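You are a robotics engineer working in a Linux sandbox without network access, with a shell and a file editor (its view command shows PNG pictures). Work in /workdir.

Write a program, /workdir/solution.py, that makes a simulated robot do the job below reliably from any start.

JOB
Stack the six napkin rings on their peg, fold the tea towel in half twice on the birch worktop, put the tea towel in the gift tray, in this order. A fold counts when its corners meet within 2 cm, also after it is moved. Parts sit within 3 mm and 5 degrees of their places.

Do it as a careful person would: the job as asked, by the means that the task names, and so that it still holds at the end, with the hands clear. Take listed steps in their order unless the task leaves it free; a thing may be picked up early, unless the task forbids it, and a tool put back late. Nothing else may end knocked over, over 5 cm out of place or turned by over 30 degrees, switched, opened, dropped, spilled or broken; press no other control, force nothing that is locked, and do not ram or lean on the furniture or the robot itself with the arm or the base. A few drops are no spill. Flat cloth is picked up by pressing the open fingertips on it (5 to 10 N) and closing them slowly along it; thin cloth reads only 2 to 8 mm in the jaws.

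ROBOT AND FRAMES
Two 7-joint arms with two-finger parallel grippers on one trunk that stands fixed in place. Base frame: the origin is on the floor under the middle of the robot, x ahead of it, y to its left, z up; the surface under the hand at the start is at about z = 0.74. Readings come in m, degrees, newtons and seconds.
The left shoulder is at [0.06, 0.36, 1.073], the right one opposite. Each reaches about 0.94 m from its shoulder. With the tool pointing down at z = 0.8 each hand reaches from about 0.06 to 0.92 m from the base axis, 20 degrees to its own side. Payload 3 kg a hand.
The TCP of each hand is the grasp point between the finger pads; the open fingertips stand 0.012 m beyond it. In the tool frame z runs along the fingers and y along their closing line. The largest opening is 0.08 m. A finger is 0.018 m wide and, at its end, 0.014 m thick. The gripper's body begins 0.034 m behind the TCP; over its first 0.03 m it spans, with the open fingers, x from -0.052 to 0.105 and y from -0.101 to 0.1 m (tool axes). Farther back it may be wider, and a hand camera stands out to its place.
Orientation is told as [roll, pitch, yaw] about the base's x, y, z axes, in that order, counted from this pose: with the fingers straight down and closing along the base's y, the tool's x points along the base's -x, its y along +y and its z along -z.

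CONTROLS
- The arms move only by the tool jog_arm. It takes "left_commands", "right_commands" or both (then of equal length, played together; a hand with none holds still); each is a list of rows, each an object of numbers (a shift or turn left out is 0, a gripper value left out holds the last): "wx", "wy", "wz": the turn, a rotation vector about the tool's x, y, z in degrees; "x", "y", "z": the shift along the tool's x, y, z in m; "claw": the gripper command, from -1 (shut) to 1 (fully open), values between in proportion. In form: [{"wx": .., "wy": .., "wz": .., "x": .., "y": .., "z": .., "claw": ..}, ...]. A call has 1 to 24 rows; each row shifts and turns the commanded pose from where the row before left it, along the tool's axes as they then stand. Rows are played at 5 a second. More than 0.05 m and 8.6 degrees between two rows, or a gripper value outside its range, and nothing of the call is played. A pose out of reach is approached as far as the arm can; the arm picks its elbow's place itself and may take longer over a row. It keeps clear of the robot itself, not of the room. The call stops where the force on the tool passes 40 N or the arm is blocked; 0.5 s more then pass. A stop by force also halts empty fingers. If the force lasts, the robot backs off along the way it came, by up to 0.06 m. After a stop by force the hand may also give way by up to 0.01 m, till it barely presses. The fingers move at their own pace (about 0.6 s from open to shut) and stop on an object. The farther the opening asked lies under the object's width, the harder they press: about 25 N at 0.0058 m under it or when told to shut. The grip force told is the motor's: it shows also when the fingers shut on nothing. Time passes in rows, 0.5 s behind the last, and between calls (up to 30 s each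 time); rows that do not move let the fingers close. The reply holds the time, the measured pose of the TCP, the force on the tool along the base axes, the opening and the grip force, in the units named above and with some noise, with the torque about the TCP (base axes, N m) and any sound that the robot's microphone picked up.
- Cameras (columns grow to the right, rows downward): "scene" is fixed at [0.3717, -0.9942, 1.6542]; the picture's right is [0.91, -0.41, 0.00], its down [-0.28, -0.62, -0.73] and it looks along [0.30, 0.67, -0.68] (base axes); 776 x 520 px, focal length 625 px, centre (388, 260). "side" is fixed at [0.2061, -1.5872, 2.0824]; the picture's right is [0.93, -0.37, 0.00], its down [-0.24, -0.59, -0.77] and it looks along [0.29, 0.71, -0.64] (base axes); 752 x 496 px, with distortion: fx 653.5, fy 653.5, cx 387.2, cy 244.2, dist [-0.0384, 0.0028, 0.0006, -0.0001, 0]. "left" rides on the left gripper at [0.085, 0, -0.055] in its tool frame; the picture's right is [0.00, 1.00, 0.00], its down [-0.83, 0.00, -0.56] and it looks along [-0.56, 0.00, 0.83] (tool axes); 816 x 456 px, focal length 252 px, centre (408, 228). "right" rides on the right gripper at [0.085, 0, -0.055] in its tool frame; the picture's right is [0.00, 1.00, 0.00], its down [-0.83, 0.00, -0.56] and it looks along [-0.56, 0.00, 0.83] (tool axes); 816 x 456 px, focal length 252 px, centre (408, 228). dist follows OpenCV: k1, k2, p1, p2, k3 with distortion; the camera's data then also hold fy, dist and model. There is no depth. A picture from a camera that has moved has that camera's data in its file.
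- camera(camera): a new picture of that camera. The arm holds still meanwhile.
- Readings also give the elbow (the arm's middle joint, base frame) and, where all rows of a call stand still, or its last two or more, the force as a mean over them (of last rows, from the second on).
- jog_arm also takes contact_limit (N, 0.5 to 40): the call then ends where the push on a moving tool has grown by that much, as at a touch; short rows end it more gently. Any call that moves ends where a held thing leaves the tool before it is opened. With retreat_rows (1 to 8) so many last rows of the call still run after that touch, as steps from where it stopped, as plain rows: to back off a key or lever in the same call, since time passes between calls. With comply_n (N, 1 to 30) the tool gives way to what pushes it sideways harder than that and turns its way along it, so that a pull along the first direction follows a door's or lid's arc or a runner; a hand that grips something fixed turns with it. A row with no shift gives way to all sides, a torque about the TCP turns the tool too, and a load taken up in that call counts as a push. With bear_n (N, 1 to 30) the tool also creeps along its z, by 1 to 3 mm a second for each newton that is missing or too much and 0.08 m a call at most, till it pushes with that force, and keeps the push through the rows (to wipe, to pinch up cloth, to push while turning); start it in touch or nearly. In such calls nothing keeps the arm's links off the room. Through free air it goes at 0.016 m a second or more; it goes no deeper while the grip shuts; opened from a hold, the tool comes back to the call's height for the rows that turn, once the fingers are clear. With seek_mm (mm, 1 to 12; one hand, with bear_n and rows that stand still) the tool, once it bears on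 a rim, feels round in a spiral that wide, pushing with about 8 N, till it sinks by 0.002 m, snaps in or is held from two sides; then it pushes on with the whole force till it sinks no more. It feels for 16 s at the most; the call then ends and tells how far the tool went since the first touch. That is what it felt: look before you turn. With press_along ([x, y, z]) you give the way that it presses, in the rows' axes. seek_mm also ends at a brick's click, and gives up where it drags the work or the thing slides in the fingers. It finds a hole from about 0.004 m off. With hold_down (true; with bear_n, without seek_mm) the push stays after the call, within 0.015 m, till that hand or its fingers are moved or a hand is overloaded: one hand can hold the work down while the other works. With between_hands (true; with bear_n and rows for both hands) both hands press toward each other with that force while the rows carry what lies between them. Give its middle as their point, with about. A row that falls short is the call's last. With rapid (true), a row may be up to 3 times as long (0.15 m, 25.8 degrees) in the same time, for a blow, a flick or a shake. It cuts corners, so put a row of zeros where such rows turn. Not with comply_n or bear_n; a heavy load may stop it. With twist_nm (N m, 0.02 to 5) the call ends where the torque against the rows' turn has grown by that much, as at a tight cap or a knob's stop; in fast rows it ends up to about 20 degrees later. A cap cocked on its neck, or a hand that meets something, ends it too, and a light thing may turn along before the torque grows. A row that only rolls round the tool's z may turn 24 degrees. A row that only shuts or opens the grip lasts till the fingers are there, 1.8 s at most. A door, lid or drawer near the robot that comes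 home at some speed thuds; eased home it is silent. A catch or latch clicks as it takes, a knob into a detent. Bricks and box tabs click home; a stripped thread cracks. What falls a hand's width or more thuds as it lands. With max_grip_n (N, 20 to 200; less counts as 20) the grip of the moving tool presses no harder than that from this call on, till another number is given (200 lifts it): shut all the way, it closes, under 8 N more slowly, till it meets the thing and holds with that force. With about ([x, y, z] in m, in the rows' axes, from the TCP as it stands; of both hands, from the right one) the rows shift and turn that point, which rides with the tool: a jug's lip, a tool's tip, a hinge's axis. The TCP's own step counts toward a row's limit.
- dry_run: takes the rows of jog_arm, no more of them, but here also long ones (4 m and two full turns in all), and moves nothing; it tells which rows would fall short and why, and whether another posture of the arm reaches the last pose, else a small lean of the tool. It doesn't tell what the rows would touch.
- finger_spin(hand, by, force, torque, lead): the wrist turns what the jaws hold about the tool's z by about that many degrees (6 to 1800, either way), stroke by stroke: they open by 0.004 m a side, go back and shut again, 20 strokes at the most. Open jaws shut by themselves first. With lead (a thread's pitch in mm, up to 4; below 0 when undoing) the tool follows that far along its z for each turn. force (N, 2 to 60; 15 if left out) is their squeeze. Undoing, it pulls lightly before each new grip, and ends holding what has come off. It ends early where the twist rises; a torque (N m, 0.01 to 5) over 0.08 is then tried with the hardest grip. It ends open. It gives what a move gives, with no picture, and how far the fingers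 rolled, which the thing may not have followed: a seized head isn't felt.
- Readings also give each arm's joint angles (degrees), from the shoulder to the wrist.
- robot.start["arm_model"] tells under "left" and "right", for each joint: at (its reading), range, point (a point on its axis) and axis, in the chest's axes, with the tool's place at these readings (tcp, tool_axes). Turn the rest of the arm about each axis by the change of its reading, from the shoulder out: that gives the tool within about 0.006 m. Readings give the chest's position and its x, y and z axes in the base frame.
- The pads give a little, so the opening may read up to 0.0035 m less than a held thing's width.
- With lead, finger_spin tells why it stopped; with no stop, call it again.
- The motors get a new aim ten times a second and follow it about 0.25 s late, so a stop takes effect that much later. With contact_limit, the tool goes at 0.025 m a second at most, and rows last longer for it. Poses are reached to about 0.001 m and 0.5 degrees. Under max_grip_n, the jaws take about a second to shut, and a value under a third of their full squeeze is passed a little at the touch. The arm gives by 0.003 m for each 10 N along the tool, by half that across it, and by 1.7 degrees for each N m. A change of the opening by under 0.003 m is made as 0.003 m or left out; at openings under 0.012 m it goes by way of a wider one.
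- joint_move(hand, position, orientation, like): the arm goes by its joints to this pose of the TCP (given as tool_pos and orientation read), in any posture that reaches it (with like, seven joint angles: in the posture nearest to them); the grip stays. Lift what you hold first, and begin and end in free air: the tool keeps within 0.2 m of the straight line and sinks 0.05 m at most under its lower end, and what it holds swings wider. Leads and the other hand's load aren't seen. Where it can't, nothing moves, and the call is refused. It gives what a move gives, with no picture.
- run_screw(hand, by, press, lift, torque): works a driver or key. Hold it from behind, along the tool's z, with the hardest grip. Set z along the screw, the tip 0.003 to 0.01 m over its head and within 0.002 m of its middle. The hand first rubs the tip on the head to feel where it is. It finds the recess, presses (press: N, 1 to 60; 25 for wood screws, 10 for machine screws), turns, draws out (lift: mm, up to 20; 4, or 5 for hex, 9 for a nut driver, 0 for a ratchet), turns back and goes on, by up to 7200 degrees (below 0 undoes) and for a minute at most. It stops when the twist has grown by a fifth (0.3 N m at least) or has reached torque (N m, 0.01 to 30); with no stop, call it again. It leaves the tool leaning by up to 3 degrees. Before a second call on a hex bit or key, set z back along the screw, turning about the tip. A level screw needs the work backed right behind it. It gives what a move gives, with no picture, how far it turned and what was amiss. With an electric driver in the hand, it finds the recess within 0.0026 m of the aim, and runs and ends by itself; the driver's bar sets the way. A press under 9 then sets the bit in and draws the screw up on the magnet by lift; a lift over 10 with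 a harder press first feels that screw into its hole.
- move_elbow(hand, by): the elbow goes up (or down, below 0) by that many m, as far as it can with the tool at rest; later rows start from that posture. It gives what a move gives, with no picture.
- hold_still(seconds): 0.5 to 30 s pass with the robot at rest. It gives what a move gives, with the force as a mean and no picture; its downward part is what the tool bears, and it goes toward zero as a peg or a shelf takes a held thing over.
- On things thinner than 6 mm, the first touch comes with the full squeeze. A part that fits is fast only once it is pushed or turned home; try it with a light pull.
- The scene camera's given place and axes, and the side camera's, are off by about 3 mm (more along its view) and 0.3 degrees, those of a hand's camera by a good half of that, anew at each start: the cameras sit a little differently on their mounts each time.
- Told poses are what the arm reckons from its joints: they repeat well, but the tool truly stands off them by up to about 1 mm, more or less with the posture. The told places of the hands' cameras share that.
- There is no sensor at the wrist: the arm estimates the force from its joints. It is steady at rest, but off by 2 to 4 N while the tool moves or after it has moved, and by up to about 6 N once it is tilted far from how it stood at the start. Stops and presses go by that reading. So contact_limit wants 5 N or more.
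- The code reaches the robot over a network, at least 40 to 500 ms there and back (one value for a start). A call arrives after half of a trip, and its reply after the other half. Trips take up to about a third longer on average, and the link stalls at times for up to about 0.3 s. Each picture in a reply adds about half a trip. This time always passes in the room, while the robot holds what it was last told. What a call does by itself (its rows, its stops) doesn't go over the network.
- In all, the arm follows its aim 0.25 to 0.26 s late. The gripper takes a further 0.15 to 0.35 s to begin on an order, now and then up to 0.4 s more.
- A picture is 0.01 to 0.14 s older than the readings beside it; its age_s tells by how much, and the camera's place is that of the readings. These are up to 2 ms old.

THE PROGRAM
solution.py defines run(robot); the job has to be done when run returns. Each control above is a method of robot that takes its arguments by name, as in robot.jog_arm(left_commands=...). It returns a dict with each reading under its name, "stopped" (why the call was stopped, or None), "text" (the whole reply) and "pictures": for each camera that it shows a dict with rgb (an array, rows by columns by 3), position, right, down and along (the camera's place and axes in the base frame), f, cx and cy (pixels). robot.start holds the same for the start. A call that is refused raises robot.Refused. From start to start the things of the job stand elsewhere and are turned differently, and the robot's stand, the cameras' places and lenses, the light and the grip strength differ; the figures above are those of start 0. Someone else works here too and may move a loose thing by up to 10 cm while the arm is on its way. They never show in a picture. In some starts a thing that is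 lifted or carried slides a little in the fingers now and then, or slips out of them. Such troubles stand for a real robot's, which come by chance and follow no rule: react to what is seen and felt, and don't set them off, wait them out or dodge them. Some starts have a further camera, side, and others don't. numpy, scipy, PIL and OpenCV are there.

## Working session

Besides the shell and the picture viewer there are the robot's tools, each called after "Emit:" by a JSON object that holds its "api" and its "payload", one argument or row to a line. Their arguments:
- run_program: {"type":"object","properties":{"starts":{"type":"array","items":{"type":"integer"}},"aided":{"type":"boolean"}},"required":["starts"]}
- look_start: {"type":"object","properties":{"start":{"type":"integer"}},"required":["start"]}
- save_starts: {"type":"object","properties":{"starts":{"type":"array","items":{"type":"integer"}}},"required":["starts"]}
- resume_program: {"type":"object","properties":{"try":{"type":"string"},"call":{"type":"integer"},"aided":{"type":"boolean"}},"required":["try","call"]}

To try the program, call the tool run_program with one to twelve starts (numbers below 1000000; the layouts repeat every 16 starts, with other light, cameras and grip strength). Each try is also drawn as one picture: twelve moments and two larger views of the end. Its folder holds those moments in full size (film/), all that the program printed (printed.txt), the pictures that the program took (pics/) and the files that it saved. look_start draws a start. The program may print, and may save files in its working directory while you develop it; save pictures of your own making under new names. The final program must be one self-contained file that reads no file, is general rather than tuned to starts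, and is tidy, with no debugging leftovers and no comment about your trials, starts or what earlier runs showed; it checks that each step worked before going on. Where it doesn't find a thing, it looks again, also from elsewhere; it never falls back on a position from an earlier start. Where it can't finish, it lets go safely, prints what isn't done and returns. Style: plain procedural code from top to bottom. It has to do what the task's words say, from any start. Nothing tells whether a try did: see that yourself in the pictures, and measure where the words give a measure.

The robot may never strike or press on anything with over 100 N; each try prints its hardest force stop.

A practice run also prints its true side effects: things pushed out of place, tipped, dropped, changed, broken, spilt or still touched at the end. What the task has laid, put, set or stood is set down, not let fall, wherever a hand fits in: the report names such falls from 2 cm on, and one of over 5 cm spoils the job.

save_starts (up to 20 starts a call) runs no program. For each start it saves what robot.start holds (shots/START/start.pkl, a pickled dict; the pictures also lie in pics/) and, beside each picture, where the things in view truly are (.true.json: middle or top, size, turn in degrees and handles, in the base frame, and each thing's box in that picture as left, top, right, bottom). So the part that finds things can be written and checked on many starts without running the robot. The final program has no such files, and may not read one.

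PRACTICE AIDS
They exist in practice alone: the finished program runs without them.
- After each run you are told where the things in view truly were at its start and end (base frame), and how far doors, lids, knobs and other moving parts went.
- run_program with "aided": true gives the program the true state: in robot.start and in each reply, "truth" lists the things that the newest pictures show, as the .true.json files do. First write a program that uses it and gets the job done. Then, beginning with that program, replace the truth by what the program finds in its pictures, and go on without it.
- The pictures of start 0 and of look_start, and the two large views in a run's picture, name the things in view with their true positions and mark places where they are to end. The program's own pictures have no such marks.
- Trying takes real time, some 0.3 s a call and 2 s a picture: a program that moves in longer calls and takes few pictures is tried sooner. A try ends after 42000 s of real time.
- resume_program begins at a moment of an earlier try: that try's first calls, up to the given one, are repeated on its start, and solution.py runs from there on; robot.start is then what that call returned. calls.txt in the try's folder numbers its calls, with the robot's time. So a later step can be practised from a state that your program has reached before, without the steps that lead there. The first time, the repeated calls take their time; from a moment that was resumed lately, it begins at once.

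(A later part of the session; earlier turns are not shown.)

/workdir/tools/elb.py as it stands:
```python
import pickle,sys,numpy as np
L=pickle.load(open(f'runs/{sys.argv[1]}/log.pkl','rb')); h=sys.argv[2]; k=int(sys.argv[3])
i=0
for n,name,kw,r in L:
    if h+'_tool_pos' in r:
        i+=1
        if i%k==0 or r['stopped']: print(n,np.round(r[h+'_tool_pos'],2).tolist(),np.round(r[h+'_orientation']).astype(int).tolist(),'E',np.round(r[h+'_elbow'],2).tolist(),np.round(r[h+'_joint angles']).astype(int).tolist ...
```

```bash
cd /workdir; for s in 106 122 138 154 170 186 142 158 174; do f=runs/020_start$s/dbg.txt; echo "== $s $(head -1 $f | grep -o "'w2.*")"; grep 'across\|end \[' $f | sed -n '4p;6,7p;9,12p' | sed 's/^\[[^]]*\] *//; s/, / /g; s/^end.*top/end top/'; done; python3 tools/elb.py 020_start190 left 1 | tail -12
```

```text
== 106 'w2': 0.07, 'w3': 0.06, 'half1': 0.143, 'half2': 0.09, 'A': -60.0}
carry across [-210 -214 -205 -204] along [29 -308 -312 25] z [3 1 1 1] d [337 337 7 10 341 333] w [2.2 2.2]
press across [169 -169 -172 165] along [21 20 11 15] z [3 1 1 1] d [338 338 7 10 342 334] w [69.8 69.8]
pinch across [135 -137 -147 145] along [25 21 9 13] z [3 1 1 1] d [272 292 16 16 282 282] w [3.2 3.2]
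carry across [-110 -141 -149 -140] along [28 17 5 3] z [1 3 1 1] d [33 9 38 14 45 14] w [3.2 3.2]
carry across [-153 -184 -192 -183] along [27 16 4 2] z [1 3 1 1] d [33 9 38 14 45 14] w [30.2 30.2]
end top 0.785 d [21 9 29 14 35 13]
== 122 'w2': 0.07, 'w3': 0.06, 'half1': 0.143, 'half2': 0.075, 'A': -60.0}
carry across [-209 -214 -205 -202] along [28 -309 -313 24] z [3 1 1 1] d [337 337 8 10 341 333] w [2.2 2.2]
press across [166 -171 -175 162] along [38 39 30 32] z [3 1 1 1] d [337 337 7 10 341 333] w [70.0 70.0]
pinch across [135 -137 -148 148] along [37 39 27 21] z [3 1 1 1] d [272 296 21 16 283 286] w [3.1 3.9]
carry across [-115 -142 -150 -146] along [33 34 25 11] z [1 1 1 1] d [27 15 38 12 35 24] w [3.1 3.6]
carry across [-156 -183 -190 -187] along [33 35 25 11] z [1 1 1 1] d [27 15 38 12 35 24] w [30.0 29.7]
end top 0.781 d [19 16 33 18 30 30]
== 138 'w2': 0.06, 'w3': 0.06, 'half1': 0.143, 'half2': 0.09, 'A': -60.0}
carry across [-210 -215 -205 -204] along [29 -309 -312 25] z [3 1 1 1] d [338 337 7 10 341 334] w [2.2 2.1]
press across [167 -170 -173 164] along [23 24 14 17] z [3 1 1 1] d [337 337 7 11 341 333] w [59.7 60.0]
pinch across [136 -143 -148 138] along [29 25 15 21] z [3 1 1 1] d [279 286 8 11 284 281] w [3.7 8.8]
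carry across [-112 -139 -149 -124] along [31 33 24 22] z [1 2 1 2] d [27 25 15 14 38 18] w [3.7 6.6]
carry across [-155 -181 -191 -166] along [29 29 21 19] z [1 2 1 2] d [26 25 15 13 37 18] w [29.8 29.6]
end top 0.785 d [33 16 49 15 33 20]
== 154 'w2': 0.06, 'w3': 0.06, 'half1': 0.143, 'half2': 0.075, 'A': -60.0}
carry across [-212 -215 -204 -205] along [28 -309 -313 24] z [3 1 1 1] d [337 337 8 12 341 333] w [2.3 2.0]
press across [169 -168 -172 165] along [40 39 28 33] z [3 1 1 1] d [337 337 8 12 341 333] w [59.7 59.7]
pinch across [144 -144 -150 144] along [41 40 29 32] z [3 1 1 1] d [288 294 9 13 294 288] w [10.1 10.1]
carry across [-135 -127 -161 -107] along [29 36 -107 -87] z [1 1 1 1] d [10 57 120 146 138 125] w [2.7 3.5]
carry across [-176 -169 -202 -148] along [30 37 -107 -87] z [1 1 1 1] d [10 57 120 148 139 126] w [29.6 30.4]
end top 0.777 d [20 14 118 143 127 132]
== 170 'w2': 0.08, 'w3': 0.06, 'half1': 0.143, 'half2': 0.09, 'A': -60.0}
carry across [-211 -216 -207 -205] along [29 -308 -313 24] z [3 1 1 1] d [337 337 8 10 342 332] w [2.5 2.2]
press across [167 -170 -175 162] along [23 21 11 17] z [3 1 1 1] d [337 337 8 11 342 332] w [80.1 79.8]
pinch across [129 -137 -146 130] along [25 22 10 17] z [3 1 1 1] d [266 276 8 15 275 267] w [6.4 8.7]
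carry across [-109 -140 -148 -126] along [25 20 9 6] z [1 1 1 1] d [32 22 26 13 42 20] w [4.2 6.4]
carry across [-146 -178 -186 -165] along [24 18 8 5] z [1 1 1 1] d [33 22 27 13 43 19] w [30.2 30.5]
end top 0.774 d [15 21 24 23 38 14]
== 186 'w2': 0.05, 'w3': 0.06, 'half1': 0.143, 'half2': 0.075, 'A': -60.0}
carry across [-213 -215 -206 -203] along [29 -308 -311 26] z [3 1 1 1] d [337 337 11 9 340 334] w [2.3 2.3]
press across [169 -167 -171 166] along [40 40 31 31] z [2 1 1 1] d [336 337 10 10 340 333] w [49.9 50.1]
pinch across [126 -141 -147 150] along [55 44 34 30] z [1 1 1 1] d [267 297 35 12 274 292] w [3.5 10.1]
carry across [-114 -135 -144 -148] along [51 53 43 24] z [1 1 1 1] d [21 19 43 13 31 31] w [3.5 9.9]
carry across [-156 -177 -187 -189] along [50 51 41 23] z [1 1 1 1] d [21 18 43 14 32 31] w [30.4 29.9]
end top 0.783 d [5 20 37 22 20 38]
== 142 'w2': 0.06, 'w3': 0.06, 'half1': 0.143, 'half2': 0.09, 'A': -60.0}
carry across [-172 -184 -170 -166] along [32 -303 -309 28] z [3 1 1 1] d [336 337 7 15 341 332] w [2.2 2.1]
press across [165 -172 -177 160] along [25 24 13 20] z [3 1 1 1] d [337 337 7 12 342 332] w [60.1 59.5]
pinch across [136 -144 -150 135] along [30 24 12 23] z [3 1 1 1] d [280 285 7 13 287 279] w [3.5 3.4]
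carry across [-120 -141 -148 -132] along [27 21 6 15] z [1 2 1 2] d [22 19 17 17 35 11] w [3.5 3.1]
carry across [-165 -186 -192 -176] along [27 20 3 15] z [1 2 1 2] d [22 20 17 18 36 11] w [29.5 30.1]
end top 0.77 d [15 18 17 21 35 8]
== 158 'w2': 0.06, 'w3': 0.06, 'half1': 0.143, 'half2': 0.075, 'A': -60.0}
carry across [-173 -183 -171 -166] along [33 -304 -308 28] z [3 1 1 1] d [337 336 9 13 341 332] w [2.3 2.3]
press across [167 -170 -174 162] along [39 39 27 31] z [3 1 1 1] d [336 337 9 13 341 332] w [59.6 59.6]
pinch across [137 -140 -146 143] along [44 42 31 32] z [3 1 1 1] d [276 289 14 13 283 283] w [4.0 9.7]
carry across [-119 -141 -151 -146] along [39 39 28 15] z [1 1 1 1] d [22 14 36 15 34 24] w [3.8 3.6]
carry across [-160 -182 -192 -187] along [39 39 28 16] z [1 1 1 1] d [22 13 36 15 34 24] w [29.8 29.6]
end top 0.784 d [16 13 34 16 31 23]
== 174 'w2': 0.08, 'w3': 0.06, 'half1': 0.143, 'half2': 0.09, 'A': -60.0}
carry across [-161 -173 -161 -153] along [35 -301 -306 31] z [3 1 1 1] d [336 337 9 13 341 332] w [2.7 2.1]
press across [170 -166 -171 167] along [23 23 12 14] z [3 1 1 1] d [336 337 10 12 341 333] w [80.1 80.1]
pinch across [135 -130 -137 135] along [24 25 13 14] z [3 1 1 1] d [265 272 10 13 272 266] w [7.2 7.2]
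carry across [-118 -126 -135 -132] along [12 23 8 -5] z [1 1 1 1] d [14 13 22 17 18 28] w [5.1 3.9]
carry across [-160 -167 -176 -173] along [12 23 8 -5] z [1 1 1 1] d [13 13 22 17 17 28] w [30.0 30.0]
end top 0.777 d [10 16 19 18 9 30]
25 [0.5, 0.09, 1.05] [0, 0, 0] E [0.11, 0.32, 1.39] [22, -4, 10, 127, 0, 57, 32] 
28 [0.69, -0.06, 0.86] [0, 0, -2] E [0.32, 0.21, 1.2] [29, 52, 7, 70, -6, 58, 35] 
29 [0.69, -0.06, 0.76] [0, 0, -2] E [0.33, 0.2, 1.14] [30, 63, 6, 66, -7, 51, 34] 
30 [0.69, -0.06, 0.75] [0, 0, -2] E [0.33, 0.19, 1.14] [30, 64, 6, 65, -7, 52, 34] 
32 [0.69, -0.06, 0.75] [0, 0, -2] E [0.33, 0.19, 1.14] [30, 64, 6, 65, -7, 52, 35] 
34 [0.69, -0.06, 0.99] [0, 0, -2] E [0.3, 0.21, 1.24] [29, 44, 7, 65, -5, 71, 34] 
36 [0.69, -0.06, 0.91] [0, 0, 0] E [0.31, 0.21, 1.22] [28, 49, 8, 69, -7, 62, 37] 
37 [0.69, -0.14, 0.84] [0, 0, 0] E [0.32, 0.16, 1.07] [36, 76, 7, 29, -7, 75, 40] 
39 [0.69, -0.14, 0.84] [0, 0, 0] E [0.32, 0.16, 1.07] [36, 76, 7, 29, -7, 75, 40] 
40 [0.69, -0.14, 0.84] [0, 0, 0] E [0.32, 0.16, 1.06] [37, 78, 7, 27, -6, 76, 40] 
42 [0.69, -0.14, 0.93] [0, 0, 0] E [0.31, 0.16, 1.1] [37, 70, 6, 28, -6, 83, 40] 
43 [0.69, -0.14, 0.94] [0, 0, 0] E [0.31, 0.16, 1.11] [37, 68, 6, 29, -6, 83, 40] 
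```

```bash
cd /workdir && for s in 106 142; do f=runs/020_start$s/dbg.txt; echo "== $s"; grep 'across' $f | sed 's/, / /g'; done; ls runs/020_start106/pics | grep -v json | tr '\n' ' '
```

```text
== 106
[31 t=50]    press across [-227 -226 234 234] along [25 -312 -313 24] z [1 1 1 1] d [337 337 461 460 572 569] w [40.0 40.0]
[33 t=54]    pinch across [-209 -209 214 210] along [27 -311 -310 27] z [1 1 1 1] d [338 337 419 423 541 538] w [2.2 2.2]
[35 t=58]    carry across [-1 -4 0 9] along [29 -308 -312 25] z [21 19 22 23] d [337 337 11 6 341 333] w [2.2 2.2]
[38 t=69]    carry across [-210 -214 -205 -204] along [29 -308 -312 25] z [3 1 1 1] d [337 337 7 10 341 333] w [2.2 2.2]
[41 t=73]    carry across [-240 -243 -234 -234] along [30 -308 -312 26] z [3 1 1 1] d [338 338 7 10 342 334] w [20.2 20.2]
[49 t=88]    press across [169 -169 -172 165] along [21 20 11 15] z [3 1 1 1] d [338 338 7 10 342 334] w [69.8 69.8]
[51 t=93]    pinch across [135 -137 -147 145] along [25 21 9 13] z [3 1 1 1] d [272 292 16 16 282 282] w [3.2 3.2]
[53 t=96]    carry across [26 -15 -14 6] along [25 15 5 6] z [30 22 10 7] d [43 20 36 16 49 27] w [3.2 3.2]
[56 t=106]    carry across [-110 -141 -149 -140] along [28 17 5 3] z [1 3 1 1] d [33 9 38 14 45 14] w [3.2 3.2]
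[59 t=110]    carry across [-153 -184 -192 -183] along [27 16 4 2] z [1 3 1 1] d [33 9 38 14 45 14] w [30.2 30.2]
== 142
[31 t=49]    press across [-232 -228 231 229] along [21 -316 -314 24] z [1 1 1 1] d [337 338 461 459 572 569] w [40.0 40.0]
[33 t=55]    pinch across [-212 -211 213 210] along [24 -313 -313 24] z [1 1 1 1] d [337 337 422 423 542 539] w [2.2 2.1]
[35 t=59]    carry across [-9 -2 0 0] along [26 -310 -315 21] z [19 19 22 18] d [337 336 11 6 342 331] w [2.2 2.1]
[38 t=68]    carry across [-172 -184 -170 -166] along [32 -303 -309 28] z [3 1 1 1] d [336 337 7 15 341 332] w [2.2 2.1]
[41 t=70]    carry across [-169 -205 -195 -165] along [48 -289 -294 42] z [3 1 1 1] d [338 337 7 12 342 333] w [20.2 20.2]
[50 t=86]    press across [165 -172 -177 160] along [25 24 13 20] z [3 1 1 1] d [337 337 7 12 342 332] w [60.1 59.5]
[52 t=98]    pinch across [136 -144 -150 135] along [30 24 12 23] z [3 1 1 1] d [280 285 7 13 287 279] w [3.5 3.4]
[54 t=102]    carry across [-2 -12 -11 -10] along [25 15 2 16] z [25 21 10 19] d [15 17 13 17 29 3] w [3.5 3.2]
[57 t=113]    carry across [-120 -141 -148 -132] along [27 21 6 15] z [1 2 1 2] d [22 19 17 17 35 11] w [3.5 3.1]
[60 t=117]    carry across [-165 -186 -192 -176] along [27 20 3 15] z [1 2 1 2] d [22 20 17 18 36 11] w [29.5 30.1]
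000_left.png 000_right.png 000_scene.png 000_side.png 001_scene.png 006_left.png 007_right.png 009_left.png 010_right.png 021_left.png 022_right.png 032_left.png 033_right.png 038_scene.png 040_scene.png 042_scene.png 046_scene.png 049_scene.png 052_left.png 053_right.png 059_scene.png 061_scene.png 063_scene.png 067_scene.png 070_scene.png 074_left.png 075_right.png 089_right.png 
```

```bash
cd /workdir; ls; ls src exp tools runs | head -120; cat build.sh; wc -l src/*
```

```text
build.sh
exp
pics
runs
shots
solution.py
src
start0
tools
view
exp:
base.py
e1.py
e10.py
e11.py
e12.py
e13.py
e2.py
e3.py
e4.py
e5.py
e6.py
e7.py
e8.py
e9.py
h.py
x1.py
x2.py
x3.py
x4.py

runs:
002_start0
003_start10
004_start10
005_start10
006_start10
007_start10
008_start10
009_start10
010_start10
011_start10
012_start10
013_start10
015_start1
015_start2
016_start1
016_start10
016_start3
016_start7
017_start3
018_start32
018_start33
018_start34
018_start35
018_start36
018_start37
018_start38
018_start39
019_start33
019_start42
019_start46
019_start58
020_start106
020_start110
020_start122
020_start126
020_start138
020_start142
020_start154
020_start158
020_start170
020_start174
020_start186
020_start190

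src:
a_head.py
b_vision.py
c_flat.py
d_motion.py
dbg.py
e_rings.py
f_towel.py
z_run.py

tools:
col.py
data.py
elb.py
ik.py
lay.py
mont.py
summ.py
t2.py
t3.py
t4.py
t5.py
t6.py
t7.py
t8.py
t_flat.py
t_flat2.py
t_ring.py
top.py
v.py
#!/bin/sh
cd /workdir
cat src/[a-z]_*.py > solution.py
if [ "$1" != final ]; then cat src/dbg.py >> solution.py; fi
if [ -n "$2" ]; then cat $2 >> solution.py; fi
python3 -c "import ast;ast.parse(open('solution.py').read())"; wc -l solution.py
  100 src/a_head.py
  251 src/b_vision.py
  133 src/c_flat.py
  105 src/d_motion.py
   75 src/dbg.py
  216 src/e_rings.py
  189 src/f_towel.py
    8 src/z_run.py
 1077 total
```

```bash
cd /workdir; cat src/a_head.py src/d_motion.py src/f_towel.py src/z_run.py
```

```text
"""Stack six napkin rings on their peg, fold the tea towel in half twice, lay it in the gift tray.

Lengths are in metres, angles in degrees, places in the robot's base frame.
"""
import itertools

import cv2
import numpy as np
from scipy import ndimage
from scipy.spatial.transform import Rotation

# ---------------------------------------------------------------- the things and the robot

TOP = 0.74                      # height of the worktop
BOARD_TOP = TOP + 0.009
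RING_COUNT = 6
RING_RADIUS, RING_HEIGHT = 0.023, 0.018
PEG_HEIGHT, FOOT_RADIUS, FOOT_HEIGHT, SHAFT_RADIUS = 0.139, 0.038, 0.016, 0.0167
TOWEL_SIZE = np.array([0.336, 0.46])
BOARD_SIZE = np.array([0.32, 0.16])
TRAY_SIZE = np.array([0.30, 0.25])
TRAY_HEIGHT = 0.025

# Turned bodies as circles: radius, height, and +1 on the outside or -1 in the bore.
RING = np.array([[0.0225, -0.009, 1], [0.0228, 0.0, 1], [0.0225, 0.009, 1],
                 [0.0182, -0.009, -1], [0.0182, 0.009, -1]])
PEG = np.array([[FOOT_RADIUS, 0.0, 1], [FOOT_RADIUS, FOOT_HEIGHT - 0.002, 1]]
               + [[SHAFT_RADIUS, h, 1] for h in np.linspace(0.024, 0.120, 17)]
               + [[0.0160, 0.126, 1], [0.0140, 0.132, 1], [0.0110, 0.136, 1], [0.0060, 0.1385, 1]])

UP = np.array([0.0, 0.0, 1.0])
FINGERS_DOWN = np.diag([-1.0, 1.0, -1.0])
LEFT_SHOULDER = np.array([0.06, 0.36, 1.073])
TIP, PALM = 0.012, 0.034        # fingertips beyond the TCP, gripper body behind it
PALM_ROW = 425                  # below this row a hand camera sees its own palm
PAD_SEEN = np.array([0.04355, 0.0369, 0.0915])      # middle of an open pad in its camera's axes

# The hand as boxes in its own axes (low corner, high corner): body, camera.
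HAND_BOXES = np.array([[[-0.052, -0.101, -0.3], [0.036, 0.101, -PALM]],
                       [[0.0, -0.032, -0.3], [0.105, 0.032, -PALM]]])


class GiveUp(Exception):
    """The job cannot be finished."""


# ---------------------------------------------------------------- geometry

def unit(vector):
    return vector / np.linalg.norm(vector, axis=-1, keepdims=True)


def turn2(angle):
    c, s = np.cos(np.radians(angle)), np.sin(np.radians(angle))
    return np.array([[c, -s], [s, c]])


def swing(source, target):
    """The shortest turn that takes one direction into another."""
    normal = np.cross(source, target)
    angle = np.arctan2(np.linalg.norm(normal), source @ target)
    return Rotation.from_rotvec(normal / max(np.linalg.norm(normal), 1e-12) * angle).as_matrix()


def angle_between(a, b):
    return np.degrees(np.arccos(np.clip(a @ b, -1.0, 1.0)))


def with_height(points, z):
    points = np.asarray(points, float)[..., :2]
    return np.concatenate([points, np.full(points.shape[:-1] + (1,), z)], axis=-1)


def pose(place, yaw=0.0, lean=(0.0, 0.0)):
    """A hand's pose as six numbers: the TCP, the yaw, and how far its top leans toward x and y."""
    return np.array([*place, yaw, *lean], float)


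def axes_of(hand_pose):
    yaw, lean_x, lean_y = hand_pose[3:]
    turn = Rotation.from_rotvec([-lean_y, lean_x, 0], degrees=True) * Rotation.from_euler('z', yaw, degrees=True)
    return turn.as_matrix() @ FINGERS_DOWN


def pose_of(place, axes):
    lean = swing(UP, -axes[:, 2])
    upright = lean.T @ axes @ FINGERS_DOWN
    about = Rotation.from_matrix(lean).as_rotvec(degrees=True)
    return pose(place, np.degrees(np.arctan2(upright[1, 0], upright[0, 0])), (about[1], -about[0]))


def backed_off(hand_pose, distance):
    """The pose drawn back along the fingers."""
    return np.concatenate([hand_pose[:3] - distance * axes_of(hand_pose)[:, 2], hand_pose[3:]])


def at_height(hand_pose, z):
    return np.concatenate([hand_pose[:2], [z], hand_pose[3:]])


# ---------------------------------------------------------------- moving and looking

HANDS = ('left', 'right')
STRETCHED_OUT = pose((0.66, 0.3, 1.0))
ELBOW_INWARD = [66.0, 30.0, -68.0, 110.0, 33.0, 62.0, -16.0]        # joint angles at that pose
ELBOW_UP = [6.0, 13.0, 0.0, 112.0, 0.0, 55.0, 6.0]


def hand_pose(cell, hand):
    now = cell['now']
    turn = Rotation.from_euler('xyz', now[hand + '_orientation'], degrees=True)
    return pose_of(now[hand + '_tool_pos'], turn.as_matrix() @ FINGERS_DOWN)


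def opening(cell, hand):
    return cell['now'][hand + '_width']


def claw_for(width):
    return float(np.clip(width / 0.04 - 1, -1, 1))


def row_between(a, b):
    """The row that takes a hand from one pose to the next."""
    axes = axes_of(a)
    shift = (b[:3] - a[:3]) @ axes
    turn = Rotation.from_matrix(axes.T @ axes_of(b)).as_rotvec(degrees=True)
    return dict(zip(('x', 'y', 'z', 'wx', 'wy', 'wz'), map(float, [*shift, *turn])))


def play(cell, rows, **limits):
    """Play rows for one hand or both; returns why they were stopped, or None."""
    for first in range(0, len(next(iter(rows.values()))), 24):
        part = {hand + '_commands': own[first:first + 24] for hand, own in rows.items()}
        cell['now'] = cell['robot'].jog_arm(**part, **limits)
        if cell['now']['stopped']:
            return cell['now']['stopped']
    return None


def move(cell, paths, step=0.04, width=None, **limits):
    """Move one hand or both through lists of poses of equal length; returns whether they arrived."""
    ways = np.array([[hand_pose(cell, hand), *path] for hand, path in paths.items()])
    rows = {hand: [] for hand in paths}
    for begin, end in zip(ways[:, :-1].swapaxes(0, 1), ways[:, 1:].swapaxes(0, 1)):
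        change = np.linalg.norm((end - begin).reshape(-1, 2, 3), axis=2) / [step, 8.0]
        poses = np.linspace(begin, end, int(change.max()) + 2, axis=1)
        for hand, own in zip(paths, poses):
            rows[hand] += [row_between(a, b) for a, b in zip(own[:-1], own[1:])]
    if width is not None:
        for own in rows.values():
            own[0]['claw'] = claw_for(width)
    stopped = play(cell, rows, **limits)
    return not stopped and all(np.linalg.norm(hand_pose(cell, hand)[:3] - path[-1][:3]) < 0.008
                               for hand, path in paths.items())


def travel(cell, paths, **options):
    """A move through free air that has to arrive."""
    if not move(cell, paths, **options):
        if not move(cell, {hand: path[-1:] for hand, path in paths.items()}, **options):
            raise GiveUp('a hand cannot get to its place (%s)' % cell['now']['stopped'])


def in_reach(cell, hand, path):
    way = [hand_pose(cell, hand), *path]
    rows = [row_between(a, b) for a, b in zip(way[:-1], way[1:])]
    return 'fall short' not in cell['robot'].dry_run(**{hand + '_commands': rows})['text']


def set_opening(cell, hands, width):
    return play(cell, {hand: [{'claw': claw_for(width)}] for hand in hands})


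def look(cell, hand):
    """A new view from a hand's camera, whose place is corrected by where it sees its own open fingers."""
    picture = cell['robot'].camera(camera=hand)['pictures'][hand]
    errors = cell['mount'][hand]
    if opening(cell, hand) > 0.0795:
        error = mount_error(picture)
        errors += [] if error is None else [error]
    view = make_view(picture)
    view['opening'] = opening(cell, hand)
    if errors:
        view['position'] = view['position'] + np.median(errors, axis=0) @ [view['right'], view['down'], view['along']]
    return view


def rise(cell, hands, height):
    """Draw hands back along their fingers until they are at least that high."""
    poses = {hand: hand_pose(cell, hand) for hand in hands}
    paths = {hand: [backed_off(now, (height - now[2]) / -axes_of(now)[2, 2])]
             for hand, now in poses.items() if now[2] < height - 0.005}
    if paths:
        travel(cell, paths)


def set_left_posture(cell, joints):
    """Swing the left elbow into a posture, with the arm stretched out so that the elbow stays off the wall."""
    rise(cell, ['left'], STRETCHED_OUT[2])
    travel(cell, {'left': [STRETCHED_OUT]}, width=0.08)
    cell['now'] = cell['robot'].joint_move(hand='left', position=STRETCHED_OUT[:3].tolist(),
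                                           orientation=[0.0, 0.0, 0.0], like=joints)


# ---------------------------------------------------------------- folding the towel

LOOK_HEIGHT, HOVER_HEIGHT, TOUCH_HEIGHT = 1.05, TOP + 0.12, TOP + 0.018
HALF_SIZE, PACKET_SIZE = TOWEL_SIZE * [1, 0.5], TOWEL_SIZE * 0.5
P = dict(off1=0.002, off2=0.0, w1=0.04, w2=0.07, w3=0.06, half1=0.143, half2=0.09, A=-60.0)


def abreast(middle, half_gap, angle, yaws):
    """Poses of both hands either side of a point; at angle zero the left hand is on the left."""
    aside = with_height(turn2(angle) @ [0, half_gap], 0.0)
    return {'left': pose(middle + aside, angle + yaws[0]), 'right': pose(middle - aside, angle + yaws[1])}


def carry(cell, stations, half_gap, yaws, step, **options):
    """Move both hands as if joined by a bar, through stations (x, y, z, angle); returns whether they arrived."""
    stations = np.array(stations, float)
    way = []
    for begin, end in zip(stations[:-1], stations[1:]):
        length = np.linalg.norm((end - begin) * [1, 1, 1, np.radians(1.5 * half_gap)])
        way += [abreast(one[:3], half_gap, one[3], yaws) for one in np.linspace(begin, end, int(length / step) + 2)[1:]]
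    return move(cell, {hand: [poses[hand] for poses in way] for hand in HANDS}, **options)


def look_down(cell, centre):
    """Views from both hands, side by side over a place."""
    rise(cell, HANDS, TRAVEL_HEIGHT)
    middle = with_height(np.clip(centre - [0.05, 0], [0.42, -0.12], [0.68, 0.14]), LOOK_HEIGHT)
    goal = abreast(middle, 0.15, 0.0, (0.0, 0.0))
    parted = {hand: hand_pose(cell, hand) for hand in HANDS}
    gap = max(0.3 - (parted['left'][1] - parted['right'][1]), 0.0)
    parted['left'][1:3] = parted['left'][1] + gap / 2, LOOK_HEIGHT
    parted['right'][1:3] = parted['right'][1] - gap / 2, LOOK_HEIGHT
    travel(cell, {hand: [parted[hand], goal[hand]] for hand in HANDS}, width=0.08)
    return [look(cell, hand) for hand in HANDS]


def see_towel(cell, near, size, yaws):
    """The towel's centre, yaw, corners and outline, for a towel expected at that size near a place."""
    for _ in range(3):
        views = look_down(cell, near)
        centre, yaw, score = find_towel(views, cell['board'], size, yaws)
        if np.linalg.norm(centre - near) < 0.06:
            break
        near = centre
    points = cloth_outline(views, cell['board'], centre, yaw, size)
    if points is None:
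        raise GiveUp('the towel was not found')
    return {'centre': centre, 'yaw': yaw, 'score': score, 'corners': outline_corners(points, yaw), 'outline': points}


def see_tray(cell):
    rise(cell, ['right'], LOOK_HEIGHT)
    views = []
    for place in ((0.45, -0.38), (0.55, -0.45), (0.42, -0.25)):
        travel(cell, {'right': [pose((*place, LOOK_HEIGHT + 0.03))]}, width=0.08)
        views.append(look(cell, 'right'))
        cell['tray'] = find_tray(views)
        if cell['tray']:
            return
    raise GiveUp('the gift tray was not found')


def tray_edge(cell):
    return rectangle_corners(*cell['tray'], TRAY_SIZE)[:, 1].max()


def hover(cell, places, width):
    """Bring hands above their places: first turned and set apart in x while high up, then together and down."""
    paths = {}
    for hand, place in places.items():
        now = hand_pose(cell, hand)
        paths[hand] = [np.array([place[0], now[1], now[2] - 0.04, *place[3:]]), at_height(place, HOVER_HEIGHT)]
    travel(cell, paths, width=width)


def press(cell, places, force):
    """Set the fingertips on the cloth and bear on it."""
    move(cell, {hand: [at_height(place, TOUCH_HEIGHT)] for hand, place in places.items()}, step=0.03)
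    play(cell, {hand: [{}] * 6 for hand in places}, bear_n=force)


def slide(cell, starts, ends):
    """Draw the cloth along the worktop under open fingertips."""
    press(cell, starts, 5)
    move(cell, {hand: [at_height(end, hand_pose(cell, hand)[2])] for hand, end in ends.items()}, step=0.01, bear_n=5)
    rise(cell, ends, HOVER_HEIGHT)


def pinch(cell, places, width):
    """Gather a pleat between the fingers; returns the thickness that each hand holds."""
    press(cell, places, 7)
    rows = [{'claw': claw_for(gap)} for gap in np.arange(width - 0.006, 0.011, -0.006)] + [{'claw': -1.0}, {}]
    play(cell, {hand: rows for hand in places}, bear_n=7)
    return [opening(cell, hand) for hand in places]


def pull_off_board(cell, towel):
    """Draw the towel lengthwise to the free stretch between the board and the tray."""
    frame = turn2(towel['yaw'])
    corners = rectangle_corners(towel['centre'], towel['yaw'], TOWEL_SIZE)
    distance = min(towel['centre'][1] - (cell['board'][:, 1].min() + tray_edge(cell)) / 2,
                   corners[:, 1].min() - tray_edge(cell) - 0.01) / frame[1, 1]
    if distance < 0.015:
        return False
    start, end = ({'right': pose(with_height(towel['centre'] + frame @ [0, -0.19 - more], TOP), towel['yaw'] + 90)}
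                  for more in (0.0, distance))
    hover(cell, start, 0.08)
    slide(cell, start, end)
    return True


def square_towel(cell, towel):
    """Draw the towel by its near edge to where both hands reach all of it, and turn it square."""
    goal = np.array([max(cell['edges'][0] + 0.19, 0.53), (cell['board'][:, 1].min() + tray_edge(cell)) / 2])
    goal[1] = np.clip(goal[1], towel['centre'][1] - 0.03, towel['centre'][1] + 0.03)
    starts, ends = (abreast(with_height(centre + turn2(yaw) @ [-0.14, 0], TOP), 0.16, yaw, (0.0, 0.0))
                    for centre, yaw in ((towel['centre'], towel['yaw']), (goal, 0.0)))
    hover(cell, starts, 0.08)
    slide(cell, starts, ends)
    return goal


def first_fold(cell, towel):
    """Lift the towel by its middle line, so that its halves hang together, and lay it down again."""
    corners = towel['corners']
    lengthwise = unit(corners[2] + corners[3] - corners[0] - corners[1])
    angle = np.degrees(np.arctan2(*lengthwise[::-1])) - 180
    middle = with_height(corners.mean(axis=0) + P['off1'] * lengthwise, TOP)
    places = abreast(middle, P['half1'], angle, (90.0, 90.0))
    hover(cell, places, P['w1'])
    held = pinch(cell, places, P['w1'])
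    x, y = middle[:2]
    carry(cell, [(x, y, TOP + 0.014, angle), (x, y, 0.99, angle)], P['half1'], (90.0, 90.0), 0.018)
    carry(cell, [(x, y, 0.99, angle), (x, y + 0.12, 0.99, -90), (x, y + 0.07, 0.965, -90), (x, y - 0.18, 0.767, -90)],
          P['half1'], (90.0, 90.0), 0.012)
    set_opening(cell, HANDS, 0.02)
    carry(cell, [(x, y - 0.18, 0.767, -90), (x, y - 0.21, 0.767, -90), (x, y - 0.21, 0.8, -90)], P['half1'], (90.0, 90.0), 0.012)
    return np.array([x, y - 0.06])


def second_fold(cell, towel):
    """The same across the first fold, turned in the air so that the new crease faces the tray."""
    corners = towel['corners']
    across = unit(corners[2] - corners[3])
    angle = np.degrees(np.arctan2(*across[::-1]))
    middle = (corners[2] + corners[3]) / 2 + turn2(angle) @ [P['off2'], -HALF_SIZE[1] / 2 + 0.002]
    places = abreast(with_height(middle, TOP), P['half2'], angle, (-90.0, 90.0))
    hover(cell, places, P['w2'])
    held = pinch(cell, places, P['w2'])
    heading = P['A']
    end = np.array([0.56, max(tray_edge(cell) + 0.12, -0.12)])
    def station(back, z):
        return (*(end - back * turn2(heading)[:, 0]), z, heading)
    carry(cell, [(*middle, TOP + 0.014, angle), (*middle, 0.92, angle)], P['half2'], (-90.0, 90.0), 0.015)
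    carry(cell, [(*middle, 0.92, angle), station(0.21, 0.92), station(0.17, 0.885), station(0.0, 0.772)],
          P['half2'], (-90.0, 90.0), 0.012)
    set_opening(cell, HANDS, 0.03)
    carry(cell, [station(0.0, 0.772), station(-0.04, 0.772), station(-0.04, 0.8)], P['half2'], (-90.0, 90.0), 0.015)
    return np.array(station(0.08, 0.0)[:2])


def put_in_tray(cell, packet):
    """Take the folded towel by its last crease and draw it over the tray's wall and down into it."""
    corners = packet['corners']
    heading = np.degrees(np.arctan2(*(corners[2] + corners[3] - corners[0] - corners[1])[::-1])) - 90
    start = corners.mean(axis=0) + (PACKET_SIZE[0] / 2 - 0.028) * turn2(heading)[:, 0]
    centre, last_heading = cell['tray'][0], cell['tray'][1] - 90
    ahead = turn2(last_heading)[:, 0]
    place = {'right': pose(with_height(start, TOP), heading + 90)}
    hover(cell, place, P['w3'])
    held = pinch(cell, place, P['w3'])
    path = [pose(with_height(start, 0.83), heading + 90)]
    path += [pose(with_height(centre + way * ahead, z), last_heading + 90) for way, z in ((-0.14, 0.83), (-0.05, 0.83), (0.055, 0.775))]
    move(cell, {'right': path}, step=0.01)
    set_opening(cell, ['right'], 0.03)
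    move(cell, {'right': [pose(with_height(centre + 0.065 * ahead, z), last_heading + 90) for z in (0.785, 0.86)]}, step=0.01)


def fold_towel(cell):
    towel = see_towel(cell, np.array([0.64, 0.08]), TOWEL_SIZE, range(-45, 46, 3))
    if pull_off_board(cell, towel):
        towel = see_towel(cell, towel['centre'] - [0, 0.07], TOWEL_SIZE, range(-45, 46, 3))
    towel = see_towel(cell, square_towel(cell, towel), TOWEL_SIZE, range(-45, 46, 3))
    towel = see_towel(cell, first_fold(cell, towel), HALF_SIZE, range(-45, 46, 3))
    packet = see_towel(cell, second_fold(cell, towel), PACKET_SIZE, range(-105, -14, 3))
    travel(cell, {'left': [pose((0.55, 0.25, LOOK_HEIGHT))]})
    put_in_tray(cell, packet)


def run(robot):
    cell = {'robot': robot, 'now': robot.start, 'mount': {'left': [], 'right': []},
            'edges': None, 'peg': None, 'stacked': 0, 'rings': []}
    try:
        travel(cell, {'right': [pose((0.48, -0.3, 1.05))], 'left': [SURVEY_POSES[0]]})
        stack_rings(cell)
    except GiveUp as trouble:
        print('Not finished:', trouble)
```

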